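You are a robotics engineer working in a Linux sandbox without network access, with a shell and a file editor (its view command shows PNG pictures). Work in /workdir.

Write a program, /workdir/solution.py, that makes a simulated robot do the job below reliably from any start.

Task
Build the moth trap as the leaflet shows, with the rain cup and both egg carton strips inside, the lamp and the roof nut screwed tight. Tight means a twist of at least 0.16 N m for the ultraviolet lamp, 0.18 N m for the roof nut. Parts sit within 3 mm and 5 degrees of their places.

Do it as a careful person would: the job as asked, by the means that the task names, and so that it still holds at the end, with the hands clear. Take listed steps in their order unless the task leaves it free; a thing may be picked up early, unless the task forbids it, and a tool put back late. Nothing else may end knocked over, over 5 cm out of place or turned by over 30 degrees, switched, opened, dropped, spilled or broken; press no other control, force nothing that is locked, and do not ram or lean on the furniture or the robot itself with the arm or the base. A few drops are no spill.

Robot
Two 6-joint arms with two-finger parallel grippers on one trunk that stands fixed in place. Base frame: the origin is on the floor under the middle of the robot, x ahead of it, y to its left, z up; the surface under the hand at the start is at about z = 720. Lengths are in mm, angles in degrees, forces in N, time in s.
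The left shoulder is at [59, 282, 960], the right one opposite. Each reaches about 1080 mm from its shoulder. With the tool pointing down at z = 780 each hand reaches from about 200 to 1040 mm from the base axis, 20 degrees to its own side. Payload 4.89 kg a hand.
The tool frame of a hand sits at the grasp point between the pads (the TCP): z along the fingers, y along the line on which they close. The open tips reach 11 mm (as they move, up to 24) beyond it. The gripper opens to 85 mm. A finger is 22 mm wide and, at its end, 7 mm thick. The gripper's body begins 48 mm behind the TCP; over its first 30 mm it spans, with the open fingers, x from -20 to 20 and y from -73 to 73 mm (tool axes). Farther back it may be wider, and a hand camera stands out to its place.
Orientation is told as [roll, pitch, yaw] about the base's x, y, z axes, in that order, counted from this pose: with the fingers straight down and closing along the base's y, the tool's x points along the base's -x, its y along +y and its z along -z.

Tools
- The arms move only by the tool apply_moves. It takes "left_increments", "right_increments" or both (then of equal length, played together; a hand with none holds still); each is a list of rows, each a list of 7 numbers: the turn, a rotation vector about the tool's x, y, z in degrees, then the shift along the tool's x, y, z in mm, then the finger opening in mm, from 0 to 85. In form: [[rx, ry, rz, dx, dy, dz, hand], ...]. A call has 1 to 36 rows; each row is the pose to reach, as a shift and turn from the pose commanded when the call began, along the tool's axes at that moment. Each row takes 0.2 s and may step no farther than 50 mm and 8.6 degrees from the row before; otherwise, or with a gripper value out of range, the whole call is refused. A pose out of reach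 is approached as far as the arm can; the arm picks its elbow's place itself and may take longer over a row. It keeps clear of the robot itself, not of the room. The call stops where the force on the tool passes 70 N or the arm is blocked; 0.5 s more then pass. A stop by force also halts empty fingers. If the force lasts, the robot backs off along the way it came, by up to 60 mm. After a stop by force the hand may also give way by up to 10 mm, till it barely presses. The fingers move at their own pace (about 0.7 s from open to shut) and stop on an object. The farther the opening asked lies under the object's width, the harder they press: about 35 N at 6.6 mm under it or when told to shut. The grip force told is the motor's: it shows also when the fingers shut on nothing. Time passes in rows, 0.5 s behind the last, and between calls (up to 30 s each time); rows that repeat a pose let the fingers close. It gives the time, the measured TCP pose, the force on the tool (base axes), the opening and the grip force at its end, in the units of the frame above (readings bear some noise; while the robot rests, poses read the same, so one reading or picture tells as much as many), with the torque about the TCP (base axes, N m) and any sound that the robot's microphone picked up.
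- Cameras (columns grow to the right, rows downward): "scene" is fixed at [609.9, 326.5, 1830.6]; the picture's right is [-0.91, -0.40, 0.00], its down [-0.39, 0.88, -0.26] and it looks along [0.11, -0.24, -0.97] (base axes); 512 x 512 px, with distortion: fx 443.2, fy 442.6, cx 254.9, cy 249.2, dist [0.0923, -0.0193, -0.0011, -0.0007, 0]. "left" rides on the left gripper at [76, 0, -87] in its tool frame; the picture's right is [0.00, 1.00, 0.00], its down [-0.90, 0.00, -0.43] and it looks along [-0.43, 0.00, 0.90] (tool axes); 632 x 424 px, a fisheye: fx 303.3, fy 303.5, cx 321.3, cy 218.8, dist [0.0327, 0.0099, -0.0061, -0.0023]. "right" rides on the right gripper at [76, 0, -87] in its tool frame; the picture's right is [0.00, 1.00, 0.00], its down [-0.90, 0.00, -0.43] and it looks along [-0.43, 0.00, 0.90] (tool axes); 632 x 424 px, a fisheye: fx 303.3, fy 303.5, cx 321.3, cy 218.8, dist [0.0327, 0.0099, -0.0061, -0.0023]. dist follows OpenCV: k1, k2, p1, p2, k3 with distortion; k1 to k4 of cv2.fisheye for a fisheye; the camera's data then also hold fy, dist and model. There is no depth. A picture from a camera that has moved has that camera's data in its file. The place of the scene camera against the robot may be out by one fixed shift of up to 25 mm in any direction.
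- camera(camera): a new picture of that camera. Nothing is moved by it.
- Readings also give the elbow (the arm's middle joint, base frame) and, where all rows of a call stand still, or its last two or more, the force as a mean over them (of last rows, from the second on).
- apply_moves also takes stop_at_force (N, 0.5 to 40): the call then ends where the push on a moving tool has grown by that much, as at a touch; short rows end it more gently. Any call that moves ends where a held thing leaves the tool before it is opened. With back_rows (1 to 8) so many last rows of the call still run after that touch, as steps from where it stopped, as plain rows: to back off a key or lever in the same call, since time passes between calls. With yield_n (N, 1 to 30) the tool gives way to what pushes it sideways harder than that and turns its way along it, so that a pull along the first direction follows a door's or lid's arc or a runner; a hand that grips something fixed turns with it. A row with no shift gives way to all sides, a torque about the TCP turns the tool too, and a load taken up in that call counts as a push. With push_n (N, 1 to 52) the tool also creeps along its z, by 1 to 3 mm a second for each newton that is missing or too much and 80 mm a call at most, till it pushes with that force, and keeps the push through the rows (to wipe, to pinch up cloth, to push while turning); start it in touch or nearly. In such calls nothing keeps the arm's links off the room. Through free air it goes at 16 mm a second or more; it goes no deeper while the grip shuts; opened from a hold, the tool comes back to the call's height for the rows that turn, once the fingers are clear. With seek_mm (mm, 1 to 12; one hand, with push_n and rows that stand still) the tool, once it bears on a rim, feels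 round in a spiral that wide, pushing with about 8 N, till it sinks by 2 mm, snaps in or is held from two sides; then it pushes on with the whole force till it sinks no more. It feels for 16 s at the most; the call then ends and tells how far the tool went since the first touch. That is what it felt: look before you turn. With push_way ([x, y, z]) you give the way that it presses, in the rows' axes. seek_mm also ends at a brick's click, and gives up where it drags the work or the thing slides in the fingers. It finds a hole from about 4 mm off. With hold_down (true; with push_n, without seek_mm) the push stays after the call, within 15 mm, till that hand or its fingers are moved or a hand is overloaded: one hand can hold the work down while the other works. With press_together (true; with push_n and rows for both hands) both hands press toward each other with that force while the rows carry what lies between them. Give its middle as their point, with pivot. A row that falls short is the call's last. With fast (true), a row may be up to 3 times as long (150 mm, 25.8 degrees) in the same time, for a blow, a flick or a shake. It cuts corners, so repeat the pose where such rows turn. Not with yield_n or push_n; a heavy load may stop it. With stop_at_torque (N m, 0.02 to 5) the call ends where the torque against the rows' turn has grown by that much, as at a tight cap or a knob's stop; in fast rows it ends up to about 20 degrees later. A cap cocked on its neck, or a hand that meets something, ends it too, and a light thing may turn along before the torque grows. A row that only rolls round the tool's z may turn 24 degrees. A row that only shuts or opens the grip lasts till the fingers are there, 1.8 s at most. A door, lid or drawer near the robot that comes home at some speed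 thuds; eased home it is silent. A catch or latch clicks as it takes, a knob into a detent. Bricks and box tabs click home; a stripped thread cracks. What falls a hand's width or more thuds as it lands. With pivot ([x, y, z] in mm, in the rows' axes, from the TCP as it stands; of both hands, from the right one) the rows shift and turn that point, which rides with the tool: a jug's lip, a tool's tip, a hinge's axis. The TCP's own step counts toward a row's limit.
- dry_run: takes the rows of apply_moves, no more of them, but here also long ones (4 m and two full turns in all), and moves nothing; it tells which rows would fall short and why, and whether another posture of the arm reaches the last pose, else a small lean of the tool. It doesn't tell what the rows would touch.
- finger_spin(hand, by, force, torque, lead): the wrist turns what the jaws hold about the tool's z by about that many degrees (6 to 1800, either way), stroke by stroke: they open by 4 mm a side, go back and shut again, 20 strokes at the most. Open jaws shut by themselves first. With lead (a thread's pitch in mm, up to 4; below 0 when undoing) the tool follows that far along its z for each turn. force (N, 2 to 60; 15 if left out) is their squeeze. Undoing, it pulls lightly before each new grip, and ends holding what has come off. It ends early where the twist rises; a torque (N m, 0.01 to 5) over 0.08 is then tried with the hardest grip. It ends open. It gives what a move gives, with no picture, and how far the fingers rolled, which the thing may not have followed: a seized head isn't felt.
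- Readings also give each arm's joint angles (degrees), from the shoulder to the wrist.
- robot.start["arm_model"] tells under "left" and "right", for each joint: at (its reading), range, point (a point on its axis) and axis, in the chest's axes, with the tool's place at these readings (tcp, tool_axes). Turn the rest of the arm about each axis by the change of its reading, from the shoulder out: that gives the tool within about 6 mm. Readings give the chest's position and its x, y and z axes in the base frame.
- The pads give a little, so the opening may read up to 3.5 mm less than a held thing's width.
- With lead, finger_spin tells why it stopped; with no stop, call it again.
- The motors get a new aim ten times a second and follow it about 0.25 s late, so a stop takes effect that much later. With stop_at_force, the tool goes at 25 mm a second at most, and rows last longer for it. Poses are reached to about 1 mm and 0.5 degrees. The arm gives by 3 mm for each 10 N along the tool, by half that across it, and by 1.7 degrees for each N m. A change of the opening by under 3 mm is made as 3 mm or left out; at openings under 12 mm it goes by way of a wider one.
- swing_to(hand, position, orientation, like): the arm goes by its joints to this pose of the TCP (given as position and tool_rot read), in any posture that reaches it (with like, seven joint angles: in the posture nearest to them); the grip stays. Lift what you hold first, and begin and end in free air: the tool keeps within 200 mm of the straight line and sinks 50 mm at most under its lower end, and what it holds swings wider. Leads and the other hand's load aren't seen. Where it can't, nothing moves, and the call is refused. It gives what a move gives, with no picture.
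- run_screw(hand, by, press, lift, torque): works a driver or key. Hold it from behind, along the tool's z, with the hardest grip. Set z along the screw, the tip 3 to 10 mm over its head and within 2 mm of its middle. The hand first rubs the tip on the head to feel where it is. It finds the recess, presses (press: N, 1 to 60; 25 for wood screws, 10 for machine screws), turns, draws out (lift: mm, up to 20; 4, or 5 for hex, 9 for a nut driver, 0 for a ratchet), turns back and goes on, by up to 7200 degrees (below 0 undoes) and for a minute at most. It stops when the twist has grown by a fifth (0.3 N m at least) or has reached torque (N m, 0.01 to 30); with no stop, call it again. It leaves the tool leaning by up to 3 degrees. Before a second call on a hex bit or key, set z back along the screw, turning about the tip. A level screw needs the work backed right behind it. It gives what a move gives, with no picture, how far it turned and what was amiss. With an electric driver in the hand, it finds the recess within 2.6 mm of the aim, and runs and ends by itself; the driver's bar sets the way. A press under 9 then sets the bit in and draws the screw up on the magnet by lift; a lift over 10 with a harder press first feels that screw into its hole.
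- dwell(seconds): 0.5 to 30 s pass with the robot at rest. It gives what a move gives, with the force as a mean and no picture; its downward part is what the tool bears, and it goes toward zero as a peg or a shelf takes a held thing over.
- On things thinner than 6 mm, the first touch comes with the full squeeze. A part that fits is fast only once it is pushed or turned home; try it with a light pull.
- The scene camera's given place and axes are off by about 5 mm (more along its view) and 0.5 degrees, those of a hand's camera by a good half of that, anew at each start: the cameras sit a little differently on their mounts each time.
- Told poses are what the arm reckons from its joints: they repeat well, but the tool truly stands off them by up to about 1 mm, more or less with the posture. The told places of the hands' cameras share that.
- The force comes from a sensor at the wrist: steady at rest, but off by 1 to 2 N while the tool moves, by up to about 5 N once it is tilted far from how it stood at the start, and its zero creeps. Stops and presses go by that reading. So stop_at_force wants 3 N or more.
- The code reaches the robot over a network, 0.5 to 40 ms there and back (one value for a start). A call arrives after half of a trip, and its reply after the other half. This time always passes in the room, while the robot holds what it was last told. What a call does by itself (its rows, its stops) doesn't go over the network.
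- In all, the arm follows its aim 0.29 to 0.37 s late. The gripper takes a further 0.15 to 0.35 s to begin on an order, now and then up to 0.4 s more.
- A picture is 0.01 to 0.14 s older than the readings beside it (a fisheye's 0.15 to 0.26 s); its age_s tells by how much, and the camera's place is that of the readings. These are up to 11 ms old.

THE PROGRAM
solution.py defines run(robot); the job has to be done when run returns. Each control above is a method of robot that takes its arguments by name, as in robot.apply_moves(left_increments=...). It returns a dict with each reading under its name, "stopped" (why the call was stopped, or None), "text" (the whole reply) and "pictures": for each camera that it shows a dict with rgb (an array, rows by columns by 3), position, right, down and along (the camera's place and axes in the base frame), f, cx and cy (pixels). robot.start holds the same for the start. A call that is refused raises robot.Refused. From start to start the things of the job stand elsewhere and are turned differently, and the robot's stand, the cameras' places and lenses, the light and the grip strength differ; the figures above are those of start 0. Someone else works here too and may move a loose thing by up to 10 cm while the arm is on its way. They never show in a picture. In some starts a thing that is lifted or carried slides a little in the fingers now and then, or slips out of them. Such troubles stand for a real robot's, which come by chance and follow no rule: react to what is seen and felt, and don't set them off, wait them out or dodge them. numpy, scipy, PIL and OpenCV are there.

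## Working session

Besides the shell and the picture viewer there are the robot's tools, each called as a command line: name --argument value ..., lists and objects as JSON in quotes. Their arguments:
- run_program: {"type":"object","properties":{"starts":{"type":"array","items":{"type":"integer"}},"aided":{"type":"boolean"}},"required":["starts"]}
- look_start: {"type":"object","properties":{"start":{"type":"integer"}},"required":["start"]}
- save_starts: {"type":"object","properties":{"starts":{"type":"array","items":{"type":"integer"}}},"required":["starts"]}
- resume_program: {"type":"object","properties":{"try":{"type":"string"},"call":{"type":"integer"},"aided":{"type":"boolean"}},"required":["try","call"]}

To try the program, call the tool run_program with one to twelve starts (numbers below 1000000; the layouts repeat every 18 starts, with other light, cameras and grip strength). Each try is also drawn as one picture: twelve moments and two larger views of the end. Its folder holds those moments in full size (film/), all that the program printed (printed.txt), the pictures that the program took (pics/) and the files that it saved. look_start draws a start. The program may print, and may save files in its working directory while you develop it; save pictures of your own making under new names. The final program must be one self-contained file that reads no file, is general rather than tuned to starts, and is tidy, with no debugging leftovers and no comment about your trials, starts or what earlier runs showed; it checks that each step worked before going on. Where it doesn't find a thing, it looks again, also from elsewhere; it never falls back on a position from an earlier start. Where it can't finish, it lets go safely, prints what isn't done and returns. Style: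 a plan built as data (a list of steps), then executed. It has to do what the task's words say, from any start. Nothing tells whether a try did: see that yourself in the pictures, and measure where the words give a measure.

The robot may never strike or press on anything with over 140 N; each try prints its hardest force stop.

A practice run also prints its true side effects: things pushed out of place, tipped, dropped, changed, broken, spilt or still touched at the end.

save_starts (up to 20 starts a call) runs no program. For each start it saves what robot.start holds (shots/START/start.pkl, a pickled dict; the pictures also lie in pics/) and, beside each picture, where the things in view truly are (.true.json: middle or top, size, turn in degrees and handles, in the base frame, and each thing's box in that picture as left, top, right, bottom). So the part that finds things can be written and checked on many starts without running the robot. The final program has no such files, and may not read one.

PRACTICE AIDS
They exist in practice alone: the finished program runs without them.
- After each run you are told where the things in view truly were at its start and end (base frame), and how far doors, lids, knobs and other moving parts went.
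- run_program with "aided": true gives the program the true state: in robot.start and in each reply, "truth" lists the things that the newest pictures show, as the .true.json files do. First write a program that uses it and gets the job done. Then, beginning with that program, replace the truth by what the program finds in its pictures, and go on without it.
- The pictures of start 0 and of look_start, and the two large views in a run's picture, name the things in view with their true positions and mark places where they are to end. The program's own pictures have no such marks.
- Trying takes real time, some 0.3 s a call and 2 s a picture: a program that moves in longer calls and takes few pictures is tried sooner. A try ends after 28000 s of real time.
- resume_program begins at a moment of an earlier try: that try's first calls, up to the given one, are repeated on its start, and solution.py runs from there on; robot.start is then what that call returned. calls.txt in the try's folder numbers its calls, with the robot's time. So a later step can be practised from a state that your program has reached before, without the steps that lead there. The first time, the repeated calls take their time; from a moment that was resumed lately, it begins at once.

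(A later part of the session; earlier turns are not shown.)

```bash
cd /workdir && cat src/p3*.py src/p4*.py
```

```text
# ---------------------------------------------------------------- moving

MOST_STRETCH, MOST_ROLL = 808, 165  # what is asked at most of an arm's two long links, and of its wrist
MOST_LEAN, MOST_ROWS = 58, 36       # of the tool; of a call


class Hand:
    """One arm with its gripper and camera."""

    def __init__(self, robot, side):
        self.robot, self.side = robot, side
        self.sign = 1 if side == 'left' else -1
        self.shoulder = np.array([60.0, 420.0 * self.sign, 960.0])     # on the axis of its first joint
        self.lens = Lens()
        self.load = None            # the part that it holds
        self.grasp = None           # that part's pose in the tool frame
        self.grasp_seen = None      # and the pose that its edges show there
        self.opening = 85.0         # the opening last asked for
        self.read(robot.start)

    def read(self, reply):
        roll, pitch, yaw = reply[self.side + '_tool_rot']
        self.pose = upright(*reply[self.side + '_position'], yaw) @ turn(y=pitch) @ turn(x=roll) @ TOOL_DOWN
        self.gap = reply[self.side + '_finger_gap']
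        self.grip_force = reply[self.side + '_finger_force']
        self.force = np.array(reply[self.side + '_force'])
        self.torque = np.array(reply[self.side + '_torque'])
        self.stopped = reply.get('stopped')
        if self.load:
            self.load.pose = self.pose @ self.grasp

    def call(self, control, **arguments):
        try:
            reply = getattr(self.robot, control)(**arguments)
        except self.robot.Refused as refusal:
            raise Trouble(f'the robot refused {control}: {refusal}') from refusal
        self.read(reply)
        if self.load and (self.grip_force < 4 or self.gap < 0.4 * self.load.grip.width):
            part, self.load = self.load, None
            part.fallen = True
            raise Lost(part, 'slipped out of the fingers')
        return reply

    def note_slide(self, drop):
        """Notes that the load hangs so much lower in the fingers than it did."""
        slide = inverse(self.pose) @ shift(z=-drop) @ self.pose
        self.grasp, self.grasp_seen = slide @ self.grasp, slide @ self.grasp_seen
        self.load.pose = self.pose @ self.grasp

    def wrist(self, pose):
        """The wrist's three joints at this pose of the tool, from the tool inwards."""
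        along = pose[:3, 2]
        first = pose[:3, 3] - 242 * along
        x, y, _ = first - self.shoulder
        heading = math.atan2(y, x) + self.sign * math.asin(min(1, 138 / math.hypot(x, y)))
        sideways = np.array([-math.sin(heading), math.cos(heading), 0])
        ahead = np.cross(along, sideways)
        second = first - 100 * ahead / np.linalg.norm(ahead)
        return first, second, second + 138 * self.sign * sideways

    def posture(self, pose):
        """How far the arm is stretched and the wrist is rolled at this pose of the tool."""
        first, second, third = self.wrist(pose)
        roll = math.atan2(np.cross(first - second, pose[:3, 0]) @ pose[:3, 2], (second - first) @ pose[:3, 0])
        return np.linalg.norm(third - self.shoulder), math.degrees(roll)

    def underside(self, pose):
        """Points under the wrist and the forearm at this pose of the tool."""
        first, second, third = self.wrist(pose)
        span = np.linalg.norm(third - self.shoulder)
        elbow = (third + self.shoulder) / 2 + [0, 0, math.sqrt(max(0, 410 ** 2 - span ** 2 / 4))]
        line = np.vstack([np.linspace(a, b, count) for a, b, count in ((first, second, 3), (second, third, 4), (third, elbow, 10))])
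        return (line[:, None] + lattice((-36, 36), (-36, 36), (-42, -42), spacing=36)).reshape(-1, 3)

    def reaches(self, pose, spare=0):
        stretch, roll = self.posture(pose)
        return stretch <= MOST_STRETCH - spare and abs(roll) <= MOST_ROLL - spare

    def drawn_in(self, pose, most=MOST_STRETCH):
        """The pose, shifted level towards the shoulder as far as the arm needs."""
        way = (self.shoulder - pose[:3, 3]) * [1, 1, 0]
        for _ in range(100):
            if self.posture(pose)[0] <= most:
                break
            pose = shift(*(4 * way / np.linalg.norm(way))) @ pose
        return pose

    def path(self, target, step):
        """Poses on the way to the target: straight as far as the arm reaches, and turning as the wrist allows."""
        start = self.pose
        (stretch, roll), (last_stretch, last_roll) = self.posture(start), self.posture(target)
        (twist, tip), (last_twist, last_tip) = twist_and_tip(start), twist_and_tip(target)
        swing = last_roll - roll + wrap(last_twist - twist - last_roll + roll)
        way = (target - start)[:3, 3]

        def pose_at(share):
            attitude = turn(*(tip + share * (last_tip - tip))) @ tool_pose(0, 0, 0, twist + share * swing)
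            return self.drawn_in(shift(*(start[:3, 3] + share * way)) @ attitude, max(MOST_STRETCH, stretch, last_stretch) + 2)
        count = max(1, math.ceil(np.linalg.norm(way) / step), math.ceil((abs(swing) + np.linalg.norm(last_tip - tip)) / 8))
        for count in range(count, 4 * count, 2):
            poses = [pose_at(share) for share in np.arange(count + 1) / count]
            if np.linalg.norm(np.diff(np.array(poses)[:, :3, 3], axis=0), axis=1).max() < 49:
                break
        return poses[1:]

    def play(self, poses, **options):
        """Runs through the poses in one call."""
        steps = [six_of(inverse(self.pose) @ pose) for pose in poses]
        rows = [[*map(float, step[3:]), *map(float, step[:3]), float(self.opening)] for step in steps]
        return self.call('apply_moves', **{self.side + '_increments': rows}, **options)

    def move(self, target, step=45.0, **options):
        """Goes straight to the target; tells whether it went all the way."""
        for _ in range(8):
            poses = self.path(target, step)
            self.play((poses + [target])[:MOST_ROWS], **options)
            if self.stopped or len(poses) < MOST_ROWS:
                break
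        return not self.stopped

    def go(self, target, step=45.0, **options):
        """Goes straight to the target, which must lie in free air."""
        for _ in range(2):
            if not self.move(target, step, **options):
                raise Trouble(f'the {self.side} arm was stopped: {self.stopped}')
            if np.linalg.norm((self.pose - target)[:3, 3]) < 4:
                return
        raise Trouble(f'the {self.side} arm fell short of its aim')

    def rise(self, height, step=30.0):
        self.go(self.drawn_in(shift(z=height) @ self.pose), step)

    def set_opening(self, opening):
        self.opening = opening
        self.play([self.pose] * 2)

    def look(self):
        picture = self.robot.camera(camera=self.side)['pictures'][self.side]
        return View(picture, self.lens, self.pose, self.gap)


# ---------------------------------------------------------------- the bench and what stands on it

KIT = ((TUB, 1), (LID, 1), (ROOF, 1), (CUP, 1), (NUT, 1), (LAMP, 1), (STRIP, 2))
# Places to look from, for the left hand (mirrored for the right): x, y, z, yaw, lean.
SURVEY = ((680, 340, 1020, 0, 2), (790, 330, 1000, 85, -8), (790, 330, 1000, -85, 0), (700, 70, 1000, 0, 0))
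LOOKOUTS = ((870, 150, 980, -20, 8), (900, 420, 980, 0, 8), (640, 480, 1000, 10, -12), (620, 200, 1000, -15, -12),
            (760, 0, 1000, -60, -5), (820, 520, 1000, 70, -5))


def standing(pose, z):
    """The pose, set upright with its foot at z."""
    return upright(pose[0, 3], pose[1, 3], z, yaw_of(pose))


class Bench:
    """The two hands, and what is known about the parts on the table."""

    def __init__(self, robot):
        self.hands = [Hand(robot, 'left'), Hand(robot, 'right')]
        self.parts = []
        self.table = TABLE_GUESS
        self.table_room = None      # map: how far each spot of the table is from its edge or from foreign things

    def loose(self, shape):
        return [part for part in self.parts if part.shape is shape and not part.fitted]

    def fitted(self, shape):
        return [part for part in self.parts if part.shape is shape and part.fitted]

    def besides(self, *parts):
        """The other parts that stand on the table or sit in the trap."""
        held = [hand.load for hand in self.hands]
        return [part for part in self.parts if part not in parts and part not in held and not part.fallen]

    def travel(self, hand, target):
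        """Takes the hand to the target, high enough to clear what stands near its way."""
        for other in self.hands:
            home = tool_pose(480, 500 * other.sign, 1020, 0)
            if other is not hand and other.sign * (other.pose[1, 3] - target[1, 3]) < 480 and apart(other.pose, home) > 20:
                self.cruise(other, home)
        self.cruise(hand, target)

    def clear_level(self, hand, way, lean=0.0):
        """How high the tool must be at these places for it and its load to clear what stands there."""
        zones = [(140, -40), (80, tip_reach(hand.gap))]         # how far each part of the hand reaches out, and down
        if max(lean, tilt_of(hand.pose)) > 26:
            zones += [(140, 15), (300, -60)]
        if hand.load:
            points = carried(hand.grasp, corners(hand.load.shape.solids))
            if hand.load.fallen:
                zones.append(np.linalg.norm(points, axis=1).max() + [14, 0])
            else:
                zones.append((np.linalg.norm(hand.load.shape.half) + 14, hand.pose[2, 3] - hand.load.bottom))
        level = self.table + max(hang for _, hang in zones) + 12
        for part in self.besides():
            distance = level_distance(part.shape.half, carried(inverse(part.pose), way)).min()
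            level = max([level] + [part.top + hang + 18 for radius, hang in zones if distance < radius])
        return level

    def cruise(self, hand, target):
        way = np.array([hand.pose] + hand.path(target, 15))[:, :3, 3]
        level = max(way[0, 2], way[-1, 2], self.clear_level(hand, way, tilt_of(target)))
        step = 25 if hand.load else 45
        if level > way[0, 2] + 4:
            hand.rise(level - way[0, 2], step)
        if level > way[-1, 2] + 4:
            hand.go(hand.drawn_in(shift(z=level - way[-1, 2]) @ target), step)
        hand.go(target, step)

    def look_from(self, hand, place):
        x, y, z, yaw, lean = place
        self.travel(hand, hand.drawn_in(tool_pose(x, y * hand.sign, z, yaw * hand.sign, lean)))
        return hand.look()

    def spot(self, views, shape, count=1, area=FIELD):
        """Adds up to count parts of this kind that the views show standing on the table."""
        z = self.table + shape.stands
        fits = detect(views, shape, z, area, count, self.parts)
        self.parts += [Part(shape, standing(found.pose, z)) for found in fits]
        return len(fits)

    def spot_rack(self, views, lamp):
        """Adds the rack and its vanes, which stand in a row beside the lamp."""
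        z = self.table + VANE.stands
        guesses = [upright(*lamp.pose[:2, 3], z, yaw) @ shift(y=-RACK_SOCKET) for yaw in range(0, 360, 4)]
        found = max((fit(best_views(views, ROW, guess, 2), ROW, guess, STANDING, 5, [lamp]) for guess in guesses),
                    key=lambda f: f.support * f.score)
        if found.good and apart(found.pose @ shift(y=RACK_SOCKET), lamp.pose) < 8:
            self.parts += [Part(VANE, standing(found.pose, z) @ shift(y=y)) for y in RACK_SLOTS]
            self.parts.append(Part(RACK, standing(found.pose, self.table)))

    def spot_kit(self, views):
        """Adds what the views show of the parts that are still missing; tells whether all are known."""
        for shape, count in KIT:
            if len(self.loose(shape)) < count:
                self.spot(views, shape, count - len(self.loose(shape)))
        if self.loose(LAMP) and not self.loose(RACK):
            self.spot_rack(views, self.loose(LAMP)[0])
        return bool(self.loose(RACK)) and all(len(self.loose(shape)) == count for shape, count in KIT)

    def survey(self):
        """Looks over the table, finds the parts and works out how the cameras sit."""
        views = {hand: [self.look_from(hand, place) for place in SURVEY] for hand in self.hands}
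        for own in views.values():
            learn_table_colour(own)
            find_pads(own)
        every = [view for own in views.values() for view in own]
        self.spot_kit(every)
        marks = [part for part in self.parts if part.shape in (TUB, LID, ROOF, CUP, NUT, LAMP)]
        self.table = np.mean([calibrate(own, marks, self.table) for own in views.values()])
        for part in self.parts:
            part.pose = standing(part.pose, self.table + part.shape.stands)
        for place, hand in [(place, hand) for place in LOOKOUTS for hand in self.hands]:
            if self.spot_kit(every):
                break
            every.append(self.look_from(hand, place))
        self.map_table(every)

    def map_table(self, views):
        """Maps the table: the wide, smooth stretch of its colour, with the gaps that the parts leave in it."""
        speck, bulge = np.ones((9, 9), np.uint8), np.ones((21, 121), np.uint8)
        masks = [np.uint8(view.from_above(self.table, FIELD, 'wood')[1] > 0.5) for view in views]
        wood = np.max([cv2.morphologyEx(mask, cv2.MORPH_OPEN, speck) for mask in masks], axis=0)
        cells = np.dstack([*(np.indices(wood.shape) + 0.5) * CELL, np.zeros(wood.shape)]) + [FIELD[0], FIELD[2], 0]
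        for part in self.parts:
            wood |= level_distance(part.shape.half, carried(inverse(part.pose), cells)) < 15 + 0.25 * part.shape.height
        wood = cv2.morphologyEx(wood, cv2.MORPH_CLOSE, speck)
        wood &= cv2.morphologyEx(np.uint8(binary_fill_holes(wood)), cv2.MORPH_OPEN, bulge)
        self.table_room = cv2.distanceTransform(wood, cv2.DIST_L2, 5) * CELL

    def on_table(self, points):
        """How far the points are from the table's edge and from foreign things."""
        cells = ((points[..., :2] - [FIELD[0], FIELD[2]]) / CELL).astype(int).clip(0, np.array(self.table_room.shape) - 1)
        return self.table_room[cells[..., 0], cells[..., 1]]

    def find(self, shape):
        """A loose part of this kind; if none is known, it is looked for from one place after another."""
        views = []
        for place, hand in [(place, hand) for place in LOOKOUTS + SURVEY for hand in self.hands]:
            if self.loose(shape):
                break
            views.append(self.look_from(hand, place))
            self.spot(views, shape)
        if not self.loose(shape):
            raise Trouble(f'the {shape.name} was not found')
        return self.loose(shape)[0]

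    def nearest_hand(self, pose):
        return min(self.hands, key=lambda hand: math.hypot(*(pose[:2, 3] - hand.shoulder[:2])))

    def measure_rack(self, views):
        rack = self.loose(RACK)[0]
        found = fit(views, RACK, rack.pose, STANDING, 12, self.besides(rack))
        if found.good and found.count > 50:
            self.note_seen(rack, found.pose, self.table)

    def look_round(self, x, y, height):
        """Three views of a place, from different sides."""
        hand, views = self.nearest_hand(shift(x, y)), []
        hand.opening = 85
        for swing in (0, 70, -70):
            tool = hand.drawn_in(tool_pose(x, y, self.table + height, math.degrees(math.atan2(y - hand.shoulder[1], x)) + swing))
            self.travel(hand, hand.drawn_in(shift(z=max(0, self.clear_level(hand, tool[None, :3, 3]) - tool[2, 3])) @ tool))
            views.append(hand.look())
        return views

    def find_standing(self, views, part, area):
        """The best fit of a lost part that stands upright: where it was before, on the table or on another part."""
        others = self.besides(part)
        before = fit(views, part.shape, part.pose if part.fitted else part.origin, NEAR, 5, others)
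        fits = [before] if before.good and before.count > 70 else []
        if part.shape is not VANE:
            fits += detect(views, part.shape, part.pose[2, 3] if part.fitted else self.table, area, 1, others)
            for under in [other for other in others if other.shape.deck and not part.fitted]:
                on_top = detect(views, part.shape, under.pose[2, 3] + under.shape.deck, area, 1, self.besides(part, under))
                fits += [f for f in on_top if level_distance(under.shape.half, (inverse(under.pose) @ f.pose)[:3, 3]) < 0]
        return max(fits, key=lambda f: f.score, default=None)

    def locate(self, views, part, x, y):
        """Finds a lost part in the views of a place, standing or fallen; tells whether it was there."""
        area, others = (x - 240, x + 240, y - 240, y + 240), self.besides(part)
        stands = self.find_standing(views, part, area)
        if not part.fitted and not (stands and stands.support > part.shape.proof + 0.2):
            fits = detect_fallen(views, part.shape, self.table, area, others, lambda points: self.on_table(points) > 2)
            lies = max(fits, key=lambda f: f.score, default=None)
            if lies and not (stands and stands.score > 0.85 * lies.score):
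                part.pose, part.lost, part.fallen = lies.pose, False, True
                if part.shape is VANE and tilt_of(part.pose) < 3 and abs(part.bottom - self.table - VANE.stands) < 3:
                    part.pose, part.fallen = upright(*part.middle[:2], self.table + VANE.stands, yaw_of(part.pose)), False
                return True
        if stands:
            self.note_seen(part, stands.pose, stands.pose[2, 3])
            part.lost = part.fallen = False
        return bool(stands)

    def search(self, part):
        """Looks for a lost part, first where it was last seen and then all over the table; gives the views of it."""
        last = part.middle[:2]
        elsewhere = sorted(lattice((700, 900), (-520, 620), spacing=290), key=lambda place: np.linalg.norm(place - last))
        if not (part.fitted or part.fallen):
            part.origin, part.fallen = part.pose, True
        for x, y in [last] + elsewhere:
            views = self.look_round(x, y, 185 + part.shape.half[0])
            if self.locate(views, part, x, y):
                return views
        raise Lost(part, 'was not found again')

    def shift_part(self, part, pose):
        """Notes a new pose for a part; what is fitted to it goes along."""
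        change = pose @ inverse(part.pose)
        for moved in [p for p in self.parts if p.fitted] if part.fitted else [part]:
            moved.pose = change @ moved.pose

    def note_seen(self, part, pose, z):
        """Notes where a part was seen to stand; of the headings that look alike, it keeps the nearest to its last."""
        turned = wrap(yaw_of(pose) - yaw_of(part.pose), part.shape.period) if part.shape.period else 0
        self.shift_part(part, upright(*pose[:2, 3], z, yaw_of(part.pose) + turned))

    def look(self, hand):
        """Takes a picture, and measures in it whether the hand's load has slid."""
        view = hand.look()
        if hand.load and hand.load.shape is not VANE and not hand.load.fallen:      # a vane is seen edge on
            seen = view.tool @ hand.grasp_seen
            fits = [fit([view], hand.load.shape, shift(z=-drop) @ seen, SLID, 3.5, self.besides()) for drop in range(0, 16, 2)]
            found = max(fits, key=lambda f: f.score)
            drop = seen[2, 3] - found.pose[2, 3]
            if drop > 1.5 and found.good and (found.score > 1.1 * fits[0].score or seen[2, 3] - fits[0].pose[2, 3] > 1.5):
                hand.note_slide(drop)
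        if hand.load:
            view.held = Part(hand.load.shape, hand.load.pose)
        return view

    def look_down_on(self, hand, part, tool, aside=0.0):
        """Looks at a part with the hand turned and as high as at this pose, but with the camera
        over the part's middle, or so far beside it, as nearly as the arm can."""
        way = (part.pose - tool @ hand.lens.mount)[:3, 3] * [1, 1, 0]
        sideways = tool[:3, 1] * math.copysign(aside, tool[:3, 1] @ (hand.shoulder - tool[:3, 3]))
        tool = hand.drawn_in(shift(*(way + sideways)) @ tool)
        self.travel(hand, hand.drawn_in(shift(z=max(0, self.clear_level(hand, tool[None, :3, 3]) - tool[2, 3])) @ tool))
        return self.look(hand)

    def refine(self, views, part):
        """Measures a part closely from two sides; tells whether it stands where it was last seen."""
        others = self.besides(part)
        near = fit(views[-1:], part.shape, part.pose, UPRIGHT, 5, others)
        if near.expected > 40 and near.support < part.shape.proof - 0.12:
            return False
        found = fit(views, part.shape, part.pose, UPRIGHT, 3.5, others)
        if found.good:
            self.note_seen(part, found.pose, found.pose[2, 3])
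        return found.good

    def follow(self, view, part):
        """Measures a part that someone may have moved; tells how far it is from where it was last seen."""
        before, others = part.pose, self.besides(part)
        found = max((fit([view], part.shape, before, UPRIGHT, span, others) for span in (8, 3.5)), key=lambda f: f.score)
        if found.support < 0.75 and part.shape is not VANE:
            x, y, z = before[:3, 3]
            for elsewhere in detect([view], part.shape, z, (x - 160, x + 160, y - 160, y + 160), 1, others):
                if elsewhere.score > 1.15 * found.score and self.on_table(elsewhere.pose[:3, 3]) > 0:
                    found = elsewhere
        if not found.good:
            raise Lost(part, 'is not where it was')
        self.note_seen(part, found.pose, before[2, 3])
        return apart(before, part.pose)
```

```bash
cd /workdir && cat src/p5*.py
```

```text
# ---------------------------------------------------------------- picking up and putting down

HIGH_LOOK, LOW_LOOK = 110, 32       # how far over the grip the hand stops to look
SPIRAL = [0.65 * k ** 0.5 * np.array([math.cos(2.4 * k), math.sin(2.4 * k)]) for k in range(16)]


def grips(grip, leans):
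    """Tool poses, in the part's frame, at which the fingers can shut on it."""
    def height(lean):           # of the pads' middle, with their lowest corner as high as the tips should be
        return grip.tips + 11 * (abs(math.sin(math.radians(lean))) + abs(math.cos(math.radians(lean))))
    return [turn(z=yaw) @ tool_pose(0, offset, height(lean), 0, lean) @ shift(z=11 - tip_reach(grip.width))
            for lean in leans for yaw in grip.yaws for offset in grip.offsets]


def likenesses(shape, pose):
    """The poses in which the part would look the same."""
    return [pose @ turn(z=yaw) for yaw in np.arange(0, 360, shape.period or 30)]


def effort(bench, hand, part, tool, headroom, shut=False):
    """How awkward it is to bring the hand down to this pose; infinite where it cannot be done."""
    if -tool[2, 2] < math.cos(math.radians(MOST_LEAN)) or not hand.reaches(shift(z=headroom) @ tool, 3):
        return math.inf
    points = gripper_points(0 if shut else part.grip.opening)
    if carried(tool, points[points[:, 2] < -15])[:, 2].min() < bench.table + 8:
        return math.inf
    points = np.vstack([carried(tool, points)] + [hand.underside(tool)] * (tilt_of(tool) > 20))
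    room = room_around(points, bench.besides(part))
    if room < 4:
        return math.inf
    return 0.04 * abs(hand.posture(tool)[1]) + 0.5 * tilt_of(tool) + 0.01 * tilt_of(tool) ** 2 + 2 * max(0, 16 - room)


@dataclass
class Goal:
    """Where a part may be put."""
    poses: list
    headroom: float = 45        # from how far over them the part comes down


def best_pose(bench, hand, part, grasp, goal):
    """The least effort with which the part, so held, can be put at the goal, and its pose then."""
    efforts = [effort(bench, hand, part, pose @ inverse(grasp), goal.headroom) for pose in goal.poses]
    return min(efforts), goal.poses[int(np.argmin(efforts))]


def choose_grip(bench, part, options, goal, hands=None):
    """The hand and the grip that suit best both for taking the part and for putting it at the goal."""
    ways = sorted(((effort(bench, hand, part, part.pose @ grip, HIGH_LOOK), index, hand, grip)
                   for hand in hands or bench.hands for index, grip in enumerate(options)), key=lambda way: way[:2])
    least, best = math.inf, None
    for taking, _, hand, grip in ways:
        if taking < least:
            total = taking + best_pose(bench, hand, part, inverse(grip), goal)[0]
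            if total < least:
                least, best = total, (hand, grip)
    return best


def approach(bench, hand, part, grip):
    """Brings the open hand down round the part, measuring it on the way; tells whether it kept its place."""
    hand.opening = 85
    high = bench.look_down_on(hand, part, shift(z=HIGH_LOOK) @ part.pose @ grip, 70 * (part.shape is VANE))
    if bench.follow(high, part) > 15:
        return False
    hand.opening = max(part.grip.opening, 50)
    bench.travel(hand, shift(z=LOW_LOOK + 16 * (part.shape is TUB)) @ part.pose @ grip)
    if not bench.refine([high, bench.look(hand)], part):
        return False
    hand.opening = part.grip.opening
    hand.go(shift(z=LOW_LOOK) @ part.pose @ grip)
    hand.go(part.pose @ grip, 3, stop_at_force=6)
    return True


def shut_on(bench, hand, part, grip):
    """Shuts the fingers on the part, which they centre and square, and notes how it sits."""
    hold = part.grip
    hand.set_opening(max(0, hold.width - hold.squeeze))
    if abs(hand.gap - hold.width) > min(3.7, 0.6 * hold.width):
        raise Lost(part, 'is not between the fingers')
    view = hand.look()
    squared = standing(view.tool @ inverse(grip), part.pose[2, 3])
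    along = upright(0, 0, 0, yaw_of(view.tool))[:3, 0]
    part.pose = shift(*along * (along @ (part.pose - squared)[:3, 3])) @ squared
    seen = fit([view], part.shape, part.pose, SLID, 3.5, bench.besides(part)).pose
    part.origin = part.pose
    hand.load, hand.grasp, hand.grasp_seen = part, inverse(view.tool) @ part.pose, inverse(view.tool) @ seen


def let_go(hand, part):
    hand.load = None
    hand.set_opening(part.grip.opening)
    if part.grip is VANE.grip:
        hand.set_opening(6)         # the pads stand it upright if it leans in its slot
    hand.go(shift(z=LOW_LOOK + 10) @ hand.pose, 8)


def take(bench, part, options, goal, hands=None):
    """Shuts a hand on the part and gives that hand; None if no grip suits."""
    for _ in range(4):
        choice = choose_grip(bench, part, options, goal, hands)
        if not choice:
            return None
        hand, grip = choice
        if approach(bench, hand, part, grip):
            shut_on(bench, hand, part, grip)
            return hand
    raise Trouble(f'the {part.shape.name} does not keep still')


def lift(hand, height):
    hand.go(shift(z=height) @ hand.pose, 5, stop_at_force=40)


def hold_at(hand, pose, step=20.0):
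    """Brings the load to this pose."""
    hand.go(pose @ inverse(hand.grasp), step)


def free_spots(bench, part, patch, keep_clear=(), roomy=32):
    """Clear spots of the table for a patch of points, near the part and within easy reach; best first."""
    spots = lattice((580, 940), (-560, 620), (bench.table, bench.table), spacing=15)
    points = spots[:, None] + patch
    others = bench.besides(part) + list(keep_clear)
    gaps = [level_distance(other.shape.half, carried(inverse(other.pose), points)).min(1) for other in others]
    room = np.min([bench.on_table(points).min(1) + 10] + [gap - 0.15 * other.shape.height for gap, other in zip(gaps, others)], axis=0)
    reach = np.linalg.norm((spots - bench.nearest_hand(part.pose).shoulder)[:, :2], axis=1)
    cost = 0.1 * np.linalg.norm(spots - part.middle, axis=1) + 2 * (reach - 850).clip(0) + 3 * (roomy - room).clip(0)
    cost += sum(10 * (150 - gap).clip(0) for gap, other in zip(gaps, others) if other.lost)     # it may now stand there
    cost[(room < 11) | (reach > 895)] = math.inf
    best = []
    while len(best) < 10 and cost.min() < math.inf:
        best.append(shift(*spots[cost.argmin()]))
        cost[np.linalg.norm(spots - best[-1][:3, 3], axis=1) < 70] = math.inf
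    if not best:
        raise Trouble(f'there is no room for the {part.shape.name}')
    return best


def resting_place(bench, part, keep_clear=()):
    """Where a loose part can stand: a vane in an empty slot of the rack, any other on the table."""
    if part.shape is VANE:
        slots = [bench.loose(RACK)[0].pose @ shift(0, y, VANE.stands) for y in RACK_SLOTS]
        vanes = [other for other in bench.besides(part) if other.shape is VANE]
        return Goal([pose for slot in slots for pose in likenesses(VANE, slot) if all(apart(slot, v.pose) > 20 for v in vanes)], 60)
    if part.fallen:
        spots = free_spots(bench, part, footprint((np.linalg.norm(part.shape.half),), np.eye(4)), roomy=50)
        return Goal([spot @ turn(z=yaw) for spot in spots for yaw in range(0, 360, 30)])
    heading = turn(z=yaw_of(part.pose))
    return Goal(likenesses(part.shape, free_spots(bench, part, footprint(part.shape.half, heading), keep_clear)[0] @ heading))


def ring(radius, count):
    return [(radius * math.cos(a), radius * math.sin(a)) for a in np.arange(count) * 2 * np.pi / count]


def lower(hand, home, force):
    """Lowers the load until it meets this force; gives how far it then is over its home."""
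    hand.move(shift(z=-7 - 0.3 * force) @ home @ inverse(hand.grasp), 1.0, stop_at_force=force)
    return hand.load.pose[2, 3] - home[2, 3]


@dataclass
class Socket:
    """How a part goes into its place.  The heights are counted from where it ends."""
    rim: float                  # at which it would rest on the rim
    inside: float = 4           # under which it is past the rim
    force: float = 5            # that takes it there
    slack: float = 4            # how far it may slide in the fingers unseen
    feel: bool = True           # it can be set on the rim without tipping in the fingers


def feel_in(hand, socket, home):
    """Lowers the load past the rim.  If it stops too high, a touch on the rim tells whether it has slid
    in the fingers, and then it is tried round about."""
    hold_at(hand, shift(z=socket.rim + socket.slack + 2) @ home)
    if lower(hand, home, socket.force) < socket.inside:
        return
    if socket.feel:
        hand.rise(socket.rim + 3, 3)
        beside = shift(*(5 * (home if hand.load.shape is VANE else hand.pose)[:3, 1])) @ home
        hold_at(hand, shift(z=hand.load.pose[2, 3] - beside[2, 3]) @ beside)
        hand.note_slide(lower(hand, beside, 4) + (beside - home)[2, 3] - socket.rim)
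        for offset in SPIRAL:
            hand.rise(max(3, socket.rim + 3 - (hand.load.pose - home)[2, 3]), 2)
            hold_at(hand, shift(z=socket.rim + 3) @ home @ shift(*offset))
            if lower(hand, home @ shift(*offset), socket.force) < socket.inside:
                return
    raise Trouble(f'the {hand.load.shape.name} does not go into its place')


def rack_vane(bench, hand, slot):
    """Lowers the held vane, one corner first, into a slot of the rack; gives the vane's pose there."""
    rack, cant = bench.loose(RACK)[0], shift(z=2) @ turn(y=4)
    if slot[2, 2] < 0:
        slot, hand.grasp = slot @ END_FOR_END, hand.grasp @ END_FOR_END
    slot = inverse(rack.pose) @ slot
    bench.travel(hand, shift(z=45) @ rack.pose @ slot @ cant @ inverse(hand.grasp))
    view = hand.look()
    if hand.load.fallen:
        held = max((fit([view], VANE, view.tool @ hand.grasp, LOOSE / 2, span) for span in (5, 8)), key=lambda f: f.score)
        if held.support > 0.8:
            hand.grasp = inverse(view.tool) @ held.pose
    view.held = Part(VANE, view.tool @ hand.grasp)
    bench.measure_rack([view])
    feel_in(hand, Socket(RACK.height - VANE.stands, inside=7, force=6, slack=22), rack.pose @ slot @ cant)
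    return rack.pose @ slot


def put_down(bench, hand, goal):
    """Puts the load at the goal, on the table or in the rack, and lets it go."""
    part = hand.load
    spot = best_pose(bench, hand, part, hand.grasp, goal)[1]
    if part.shape is VANE and tilt_of(spot) < 1:
        spot = part.origin = rack_vane(bench, hand, spot)
    else:
        bench.travel(hand, shift(z=20) @ spot @ inverse(hand.grasp))
        bench.look(hand)
        hand.move(shift(z=-8) @ spot @ inverse(hand.grasp), 1.0, stop_at_force=4)
    let_go(hand, part)
    part.pose, part.lost = spot, part.fallen


def set_aside(bench, part, keep_clear=()):
    """Moves a loose part to a clear spot within easy reach."""
    hand = take(bench, part, grips(part.grip, (0, -8, 8, -16, 16, -24, 24)), resting_place(bench, part, keep_clear))
    if not hand:
        raise Trouble(f'the {part.shape.name} cannot be gripped')
    lift(hand, 20)
    put_down(bench, hand, resting_place(bench, part, keep_clear))
    bench.follow(hand.look(), part)


# ---------------------------------------------------------------- picking up what has fallen

def settle(bench, part):
    """Makes the pose of a fallen part level, and sets it on the table, where it nearly is so."""
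    normal, middle = part.pose[:3, 1] * np.sign(part.pose[2, 1]), part.middle
    if part.shape is VANE and normal[2] > math.cos(math.radians(3)):
        part.pose = shift(*middle) @ turn(*np.degrees(np.cross(normal, [0, 0, 1]))) @ shift(*-middle) @ part.pose
    if part.bottom < bench.table + 3:
        part.pose = shift(z=bench.table - part.bottom) @ part.pose


def clear_of_floor(part, grip):
    """The grip, raised until the finger tips stay over what the part lies on."""
    tool = part.pose @ grip
    floor = part.bottom + 2
    if part.shape is VANE:
        floor = max(part.bottom + 0.5, (tool @ shift(z=tip_reach(part.grip.width) - 11))[2, 3] - 5)
    return inverse(part.pose) @ shift(z=max(0, floor - carried(tool, finger_tips(part.grip.width))[:, 2].min())) @ tool


def grips_as_it_lies(part):
    """The grips from above that a fallen part allows."""
    if part.shape in (LID, ROOF):       # by the round hub
        options = grips(replace(part.grip, yaws=Grip.yaws), range(-32, 33, 8))
    else:
        options = grips(part.grip, range(-180, 180, 4 if part.shape.period else 8))
    aslant = [grip for grip in options if abs(grip[2, 2]) < 0.8]
    options += [shift(z=along) @ grip for grip in aslant for along in {VANE: (12, -22), LAMP: (-15, -30, -40, -50, -62)}.get(part.shape, ())]
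    if part.shape is VANE:
        options += [END_FOR_END @ grip for grip in options]
    tools = [(part.pose @ grip, grip) for grip in options]
    return [grip for tool, grip in tools if -tool[2, 2] > math.cos(math.radians(MOST_LEAN)) and abs(tool[2, 1]) < 0.53]


def grips_anyhow(part):
    """Grips round the middle of a small part, whichever way it lies."""
    return [inverse(part.pose) @ tool_pose(*part.middle, yaw, lean) @ turn(x=side) @ shift(z=8 - tip_reach(part.grip.width))
            for yaw, lean, side in lattice((0, 345), (-15, 30), (-30, 30), spacing=15) if part.shape in (CUP, NUT)]


def set_on_table(bench, part, spot, attitude):
    """The pose in which the part, in this attitude, touches the table with its middle over the spot."""
    pose = spot @ attitude @ shift(z=-part.shape.height / 2)
    return shift(z=bench.table - Part(part.shape, pose).bottom) @ pose


def open_spots(bench, part):
    size = math.hypot(part.shape.height / 2, part.shape.half[0])
    spots = free_spots(bench, part, footprint((size,), np.eye(4)), roomy=70)
    return [spot @ turn(z=yaw) for spot in spots for yaw in range(0, 360, 30)]


def open_place(bench, part):
    """Poses on the open table in which the part lies as it does now."""
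    return Goal([set_on_table(bench, part, spot, shift(*-part.pose[:3, 3]) @ part.pose) for spot in open_spots(bench, part)[:36]])


def lying_place(bench, part):
    """Poses on the open table in which the part lies so that it can be stood up."""
    turning = grips(replace(part.grip, yaws=(90, 270)), (-54, -36, 36, 54))

    def awkwardness(pose):
        laid = Part(part.shape, pose, fallen=True)
        efforts = [effort(bench, bench.nearest_hand(pose), laid, pose @ clear_of_floor(laid, grip), HIGH_LOOK) for grip in turning]
        return np.minimum(sorted(efforts)[:2], 200).sum()
    poses = [set_on_table(bench, part, spot, turn(x=tilt)) for spot in open_spots(bench, part) for tilt in (-90, 90)]
    return Goal(sorted(poses, key=awkwardness)[:40])


def shut_on_fallen(bench, hand, part, grip, views):
    """Measures a fallen part once more from near by, feels down to it and shuts the fingers on it."""
    def over(height):           # back from the grip, square to the line on which the fingers close
        tool = part.pose @ clear_of_floor(part, grip)
        return shift(*(height * ([0, 0, 1] - tool[2, 1] * tool[:3, 1]))) @ tool
    hand.opening = 85
    bench.travel(hand, over(70))
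    found = fit(views + [hand.look()], part.shape, part.pose, LOOSE, 5, bench.besides(part))
    if not found.good:
        raise Lost(part, 'is not where it was')
    spin = six_of(inverse(part.pose) @ found.pose)[5] * (not part.shape.period)
    part.pose = found.pose @ turn(z=-spin)
    settle(bench, part)
    hand.opening = part.grip.opening
    hand.go(over(30), 20)
    if not (hand.move(over(10), 3, stop_at_force=5) and hand.move(over(-3 * (part.shape is VANE)), 0.7, stop_at_force=4)):
        if hand.pose[2, 3] > over(8)[2, 3]:
            raise Lost(part, 'cannot be reached')
        floor = carried(hand.pose, finger_tips(hand.gap))[:, 2].min()
        if part.shape is VANE and abs(floor - part.bottom) < 4:
            part.pose = shift(z=floor - part.bottom) @ part.pose
        hand.play([shift(z=0.4 + floor - carried(hand.pose, finger_tips(part.grip.width))[:, 2].min()) @ hand.pose] * 2)
    for width in (part.grip.width, 0.6 * part.grip.width):
        hand.set_opening(max(0, width - part.grip.squeeze))
        if hand.grip_force > 8:
            hand.load, hand.grasp, hand.grasp_seen = part, inverse(hand.pose) @ part.pose, inverse(hand.pose) @ part.pose
            return
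    raise Lost(part, 'is not between the fingers')


def choose_drag(bench, part):
    """The way out into the open for a part that is hemmed in, and a hand and a pose to draw it along there."""
    def room(way):
        spots = np.linspace(way / 6, way, 6) + [*part.middle[:2], bench.table]
        return sum(min(room_around(spot[None], bench.besides(part)), bench.on_table(spot) - 40, 70) for spot in spots)

    touches = [tool_pose(*part.middle, yaw, lean) @ shift(z=-tip_reach(0)) for yaw, lean in lattice((0, 345), (-56, 56), spacing=15)]
    for way in sorted(np.pad(ring(90, 16), ((0, 0), (0, 1))), key=room, reverse=True)[:5]:
        choices = [(max(effort(bench, hand, part, shift(*share * way) @ tool, 60, True) for share in (0, 0.5, 1)), hand, tool)
                   for hand in bench.hands for tool in touches]
        least, hand, tool = min(choices, key=lambda choice: choice[0])
        if least < math.inf:
            return way, hand, tool
    raise Lost(part, 'cannot be gripped where it lies')


def drag_out(bench, part):
    """Presses the shut fingers lightly on a part that cannot be gripped, and draws it out into the open."""
    way, hand, tool = choose_drag(bench, part)
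    hand.opening = 0
    bench.travel(hand, shift(z=20 + part.middle[2] - part.bottom) @ tool)
    for share in (0, 1 / 3, 2 / 3):
        hand.move(shift(*share * way) @ shift(z=-12) @ tool, 1.5, stop_at_force=4)
        if not hand.move(shift(*way / 3) @ shift(z=-1) @ hand.pose, 4, stop_at_force=12):
            break
        hand.rise(2)
    hand.rise(30, 8)
    part.pose = shift(*way) @ part.pose


def stand_up(bench, part, views):
    """Stands a fallen part up; where that cannot be done in one move, takes it to where it can."""
    if not part.shape.period:       # round: its x axis is put level
        part.pose = part.pose @ turn(z=math.degrees(math.atan2(-part.pose[2, 0], part.pose[2, 1])))
    settle(bench, part)
    proper = grips_as_it_lies(part)
    for place, options in ((resting_place, proper), (lying_place, proper), (open_place, proper), (open_place, grips_anyhow(part))):
        goal = place(bench, part)
        goal.poses += [pose @ END_FOR_END for pose in goal.poses if part.shape is VANE]
        raised = [clear_of_floor(part, grip) for grip in options]
        choice = choose_grip(bench, part, raised, goal)
        if choice:
            hand, grip = choice
            shut_on_fallen(bench, hand, part, next(plain for plain, high in zip(options, raised) if high is grip), views)
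            lift(hand, 30)
            put_down(bench, hand, goal)
            return
    drag_out(bench, part)


def retrieve(bench, part):
    """Finds a lost part, and sees to it that it stands where it can be taken."""
    if part.shape is VANE:
        bench.measure_rack(bench.look_round(*bench.loose(RACK)[0].middle[:2], 200))
    for _ in range(5):
        views = bench.search(part)
        if not part.fallen:
            return
        part.lost = True
        stand_up(bench, part, views)
    raise Lost(part, 'does not stay upright')
```

```bash
cd /workdir && cat src/p6*.py src/p7*.py
```

```text
# ---------------------------------------------------------------- the steps of the job

def workable(bench, pose, reach):
    """Whether a tub at this pose is near enough to the shoulders of the arms that will bring these kinds of parts."""
    def distance(hand, place):
        return math.hypot(*(place[:2, 3] - hand.shoulder[:2]))
    return all(distance(min(bench.hands, key=lambda hand: distance(hand, part.pose)), pose) <= most
               for shape, most in reach.items() for part in bench.loose(shape))


def swept(tub, goal):
    """The tub at stations along its way to the goal."""
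    way, swing = (goal - tub.pose)[:3, 3], wrap(yaw_of(goal) - yaw_of(tub.pose))
    return [Part(TUB, shift(*(share * way)) @ tub.pose @ turn(z=share * swing)) for share in (0.25, 0.5, 0.75, 1)]


def building_spot(bench, tub, reach):
    """A workable spot for the tub, with the least to be cleared away; and what that is."""
    others = [part for part in bench.besides(tub) if not part.fitted]
    patches = [footprint(part.shape.half, part.pose) for part in others]
    points, firsts = np.vstack(patches), np.cumsum([0] + [len(patch) for patch in patches[:-1]])
    penalty = np.array([{RACK: 1e6, VANE: 1e6, LAMP: 1e6, LID: 300, ROOF: 140}.get(part.shape, 100) for part in others])
    least, best = 1e6, None
    for x, y, swing in lattice((685, 880), (-235, 170), (-45, 45), spacing=15):
        goal = upright(x, y, tub.pose[2, 3], yaw_of(tub.pose) + swing)
        if not workable(bench, goal, reach) or bench.on_table(footprint(TUB.half, goal)).min() < 15:
            continue
        distances = [level_distance(TUB.half, carried(inverse(station.pose), points)) for station in swept(tub, goal)]
        room = np.minimum.reduceat(np.min(distances, axis=0), firsts)
        final_room = np.minimum.reduceat(distances[-1], firsts)
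        blocked = (room < 6) | (final_room < 14)
        cost = penalty @ blocked + 0.15 * apart(goal, tub.pose) + 0.25 * abs(swing) - final_room[~blocked].min(initial=40)
        if cost < least:
            least, best = cost, (goal, [part for part, block in zip(others, blocked) if block])
    if not best:
        raise Trouble('there is no room for the tub within reach')
    return best


def draw_tub_near(bench, reach):
    """Slides the tub to where the arms can work on it, clearing its way first."""
    tub = bench.find(TUB) if not bench.fitted(TUB) else bench.fitted(TUB)[0]
    tub.fitted = True
    for _ in range(3):
        if workable(bench, shift(-3) @ tub.pose, reach):
            return
        goal, in_the_way = building_spot(bench, tub, reach)
        for part in in_the_way:
            set_aside(bench, part, swept(tub, goal))
        hand = take(bench, tub, grips(TUB.grip, (0,)), Goal([goal]))
        if not hand:
            raise Trouble('the tub cannot be gripped')
        start = tub.pose
        goal, in_the_way = building_spot(bench, tub, reach)
        if not in_the_way:
            hand.move(goal @ inverse(hand.grasp), 5, stop_at_force=20)
        end = standing(tub.pose, start[2, 3])
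        let_go(hand, tub)
        tub.pose = start
        bench.shift_part(tub, end)
    raise Trouble('the tub does not come within reach')


def find_fences(bench):
    """Looks into the tub to tell which way its fences run."""
    tub = bench.fitted(TUB)[0]
    hand = min(bench.hands, key=lambda hand: hand.posture(tool_pose(*tub.pose[:3, 3], 0))[0])
    hand.opening, views = 85, []
    for yaw in (20, -60):
        bench.travel(hand, hand.drawn_in(tool_pose(*tub.pose[:2, 3], bench.table + 150, yaw * hand.sign)))
        views.append(hand.look())
        bench.follow(views[-1], tub)
    ways = [fit(views, FENCES, tub.pose @ turn(z=yaw), STANDING * [0.01, 0.01, 1, 1, 1, 0.01], 2.5) for yaw in (0, 90)]
    tub.pose = tub.pose @ turn(z=90 * (ways[1].support > ways[0].support))


@dataclass
class Seat:
    """A place in the trap."""
    shape: Shape                # the kind of part that goes there
    base: Shape                 # the part that takes it
    pose: np.ndarray            # in that part's frame
    socket: Socket
    headroom: float             # how far over this pose the part is clear of the trap
    reach: dict                 # what draw_tub_near must see to first
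    blind: bool = False         # the part hides the base from the hand that holds it
    pitch: float = 0            # of its thread
    twist: float = 0            # in N m, to which it is tightened


def goal_of(bench, seat):
    return Goal(likenesses(seat.shape, bench.fitted(seat.base)[0].pose @ seat.pose), seat.headroom)


def measure_base(bench, hand, seat, tool):
    """Measures the base from two sides, with the hand turned as at this pose at the seat."""
    base = bench.fitted(seat.base)[0]
    tool = inverse(base.pose) @ tool
    high = bench.look_down_on(hand, base, shift(z=seat.headroom + 50 * seat.blind) @ base.pose @ tool)
    if bench.follow(high, base) > 15:
        raise Trouble(f'the {base.shape.name} has been moved')
    bench.travel(hand, shift(z=seat.headroom) @ base.pose @ tool)
    if not seat.blind:
        hand.go(shift(z=seat.socket.rim + seat.socket.slack + 8) @ base.pose @ tool, 20)
    if not bench.refine([high, bench.look(hand)], base):
        raise Lost(base, 'is not where it was')


def check_trap_stays(bench, hand, tool):
    """Looks past a wide load at the side of the trap, which must be where it was measured."""
    part = (bench.fitted(LID) or bench.fitted(TUB))[0]
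    found = fit([bench.look_down_on(hand, part, tool, 190)], part.shape, part.pose, NEAR, 5, bench.besides(part))
    if found.expected > 25 and found.support < 0.4:
        raise Lost(part, 'is not where it was')


def fetch(bench, seat):
    """Picks up a part for the seat; gives the hand."""
    part = bench.find(seat.shape)
    options = grips(part.grip, (0, -8, 8, -16, 16) if seat.shape in (CUP, LID, ROOF) else (0,))
    if not choose_grip(bench, part, options, goal_of(bench, seat)) and part.shape is not VANE:
        set_aside(bench, part)
    choice = choose_grip(bench, part, options, goal_of(bench, seat))
    if not choice:
        raise Trouble(f'the {part.shape.name} cannot be gripped')
    hand, grip = choice
    if seat.blind:
        hand.opening = 85
        measure_base(bench, hand, seat, best_pose(bench, hand, part, inverse(grip), goal_of(bench, seat))[1] @ grip)
    if not take(bench, part, options, goal_of(bench, seat), [hand]):
        raise Trouble(f'the {part.shape.name} has moved out of reach')
    lift(hand, 30)
    return hand


def line_up(bench, hand, seat):
    """Holds the load over the seat; gives the pose that it is to end in."""
    base = bench.fitted(seat.base)[0]
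    place = inverse(base.pose) @ best_pose(bench, hand, hand.load, hand.grasp, goal_of(bench, seat))[1]
    tool = base.pose @ place @ inverse(hand.grasp)
    if seat.blind:
        check_trap_stays(bench, hand, shift(z=seat.headroom) @ tool)
        bench.travel(hand, shift(z=seat.socket.rim + 16) @ tool)
        bench.look(hand)
    else:
        measure_base(bench, hand, seat, tool)
    return base.pose @ place


def screw_home(hand, seat):
    """Starts the thread under a light push, then spins the part until the wrist feels the twist."""
    part, start, hand.load = hand.load, hand.pose, None
    length = 360 * seat.socket.inside / seat.pitch
    for _ in range(3):
        for _ in range(5):
            hand.play([hand.pose @ turn(z=angle) for angle in (8, 16, 24, 24)], push_n=6)
        rolled, tight = 120, False
        while rolled < length + 360 and not tight:
            text = hand.call('finger_spin', hand=hand.side, by=1080, force=20, torque=seat.twist, lead=seat.pitch)['text']
            rolled += max(90, abs(float(re.search(r'rolled: (-?[\d.]+)', text).group(1))))
            tight = 'rose' in text
        if tight and rolled > 0.4 * length:
            return
        if tight:                   # it has jammed askew
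            hand.call('finger_spin', hand=hand.side, by=-rolled, force=40, lead=-seat.pitch)
        hand.set_opening(part.grip.opening)
        hand.go(start)
        hand.set_opening(part.grip.width - part.grip.squeeze)
    hand.load = part
    raise Trouble(f'the {part.shape.name} does not come tight')


def confirm(bench, hand, part):
    """Checks in pictures that the part, which was felt to go home, sits there now that the hand has let go."""
    views, hand.opening = [hand.look()], 85
    for height, aside, limit in ((60, 70 * (part.shape is VANE), 3), (0, 110, 6)):
        views.append(bench.look_down_on(hand, part, shift(z=height) @ hand.pose, aside))
        fits = [fit(views, part.shape, part.pose @ turn(*tip), LOOSE, 3.5, bench.besides(part)) for tip in [(0, 0)] + ring(2, 4)]
        found = max(fits, key=lambda f: f.score)
        x, y, z = Part(part.shape, found.pose).middle - part.middle
        in_place = math.hypot(x, y, max(z, 0)) < limit and tilt_of(found.pose) < limit + 1     # it cannot be under its seat
        if in_place and found.good:
            return
    if not in_place or found.support < part.shape.proof - 0.15:
        part.fitted, part.fallen = False, True
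        raise Lost(part, 'does not sit in its place')


def install(bench, seat):
    """Fetches a part, fits it into its seat and checks that it sits there."""
    draw_tub_near(bench, seat.reach)
    hand = fetch(bench, seat)
    part, home = hand.load, line_up(bench, hand, seat)
    feel_in(hand, seat.socket, home)
    if seat.pitch:
        screw_home(hand, seat)
    let_go(hand, part)
    part.pose, part.fitted = home, True
    if not seat.pitch:
        confirm(bench, hand, part)


# ---------------------------------------------------------------- the plan

ATTEMPTS = 7


def make_plan():
    """The steps of the job in the leaflet's order: what is done, the function that does it, and its arguments."""
    within = {CUP: 880, STRIP: 845}
    on_top = {LID: 860, LAMP: 850, VANE: 785, ROOF: 866, NUT: 866}
    cup = Seat(CUP, TUB, shift(z=4), Socket(16, force=8), 90, within)
    strips = [Seat(STRIP, TUB, shift(0, y, 4), Socket(5, inside=2.5), 90, within) for y in (50, -50)]
    lid = Seat(LID, TUB, shift(z=48), Socket(15, inside=2.5, force=38, feel=False), 45, on_top, blind=True)
    lamp = Seat(LAMP, LID, shift(z=44), Socket(12, inside=10.5), 45, {}, pitch=3, twist=0.24)
    vanes = [Seat(VANE, LID, turn(z=angle) @ shift(51.5, 0, 30), Socket(15, force=13, slack=22), 160, {})
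             for angle in (0, 90, 180, 270)]
    roof = Seat(ROOF, LAMP, shift(z=92), Socket(30), 45, {}, blind=True)
    nut = Seat(NUT, ROOF, shift(z=20), Socket(10, inside=8.5), 30, {}, pitch=1, twist=0.26)
    return [
        ('find the parts', Bench.survey),
        ('bring the tub within reach', draw_tub_near, within),
        ('find its fences', find_fences),
        ('set the rain cup on its peg', install, cup),
        *[(f'lay egg carton strip {number} in its fence', install, seat) for number, seat in enumerate(strips, 1)],
        ('press the funnel lid on', install, lid),
        ('screw the lamp in tight', install, lamp),
        *[(f'stand vane {number} in its slot', install, seat) for number, seat in enumerate(vanes, 1)],
        ('put the roof on', install, roof),
        ('screw the roof nut on tight', install, nut),
    ]


def empty_hand(bench, hand):
    """Takes the hand up from wherever it was stopped, and puts down what it holds."""
    if hand.grip_force > 4 and (not hand.load or hand.load.shape is TUB):
        hand.load = None
        hand.set_opening(min(85, hand.gap + 10))
    height = bench.clear_level(hand, hand.pose[None, :3, 3]) - hand.pose[2, 3]
    if height > 0:
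        hand.rise(height, 10)
    if hand.load:
        put_down(bench, hand, resting_place(bench, hand.load))


def recover(bench):
    """After trouble: empties the hands and looks for what is lost."""
    for hand in bench.hands:
        empty_hand(bench, hand)
    for part in [part for part in bench.parts if part.lost]:
        retrieve(bench, part)


def withdraw(bench):
    """Takes both hands, empty, clear of the work."""
    for hand in bench.hands:
        empty_hand(bench, hand)
        hand.opening = 85
        bench.cruise(hand, tool_pose(480, 500 * hand.sign, 1050, 0))


def unload(bench):
    """Lowers what a hand holds onto whatever is under it, and lets it go."""
    for hand in [hand for hand in bench.hands if hand.load]:
        part = hand.load
        hand.move(shift(z=bench.table - part.bottom) @ hand.pose, 5, stop_at_force=4)
        let_go(hand, part)


def carry_out(bench, step, remedy):
    """Does one step, trying again after the remedy if there is trouble; tells whether it was done."""
    words, action, *arguments = step
    for attempt in range(ATTEMPTS):
        try:
            if attempt:
                remedy(bench)
            action(bench, *arguments)
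            return True
        except (Trouble, ValueError, IndexError) as trouble:
            print(f'{words}: {trouble}')
    return False


def run(robot):
    bench, plan = Bench(robot), make_plan()
    while plan and carry_out(bench, plan[0], recover):
        plan.pop(0)
    last = ('take the hands clear', withdraw)
    if not carry_out(bench, last, unload):
        plan.append(last)
    print('Not done: ' + '; '.join(step[0] for step in plan) if plan else 'The moth trap is built.')
```

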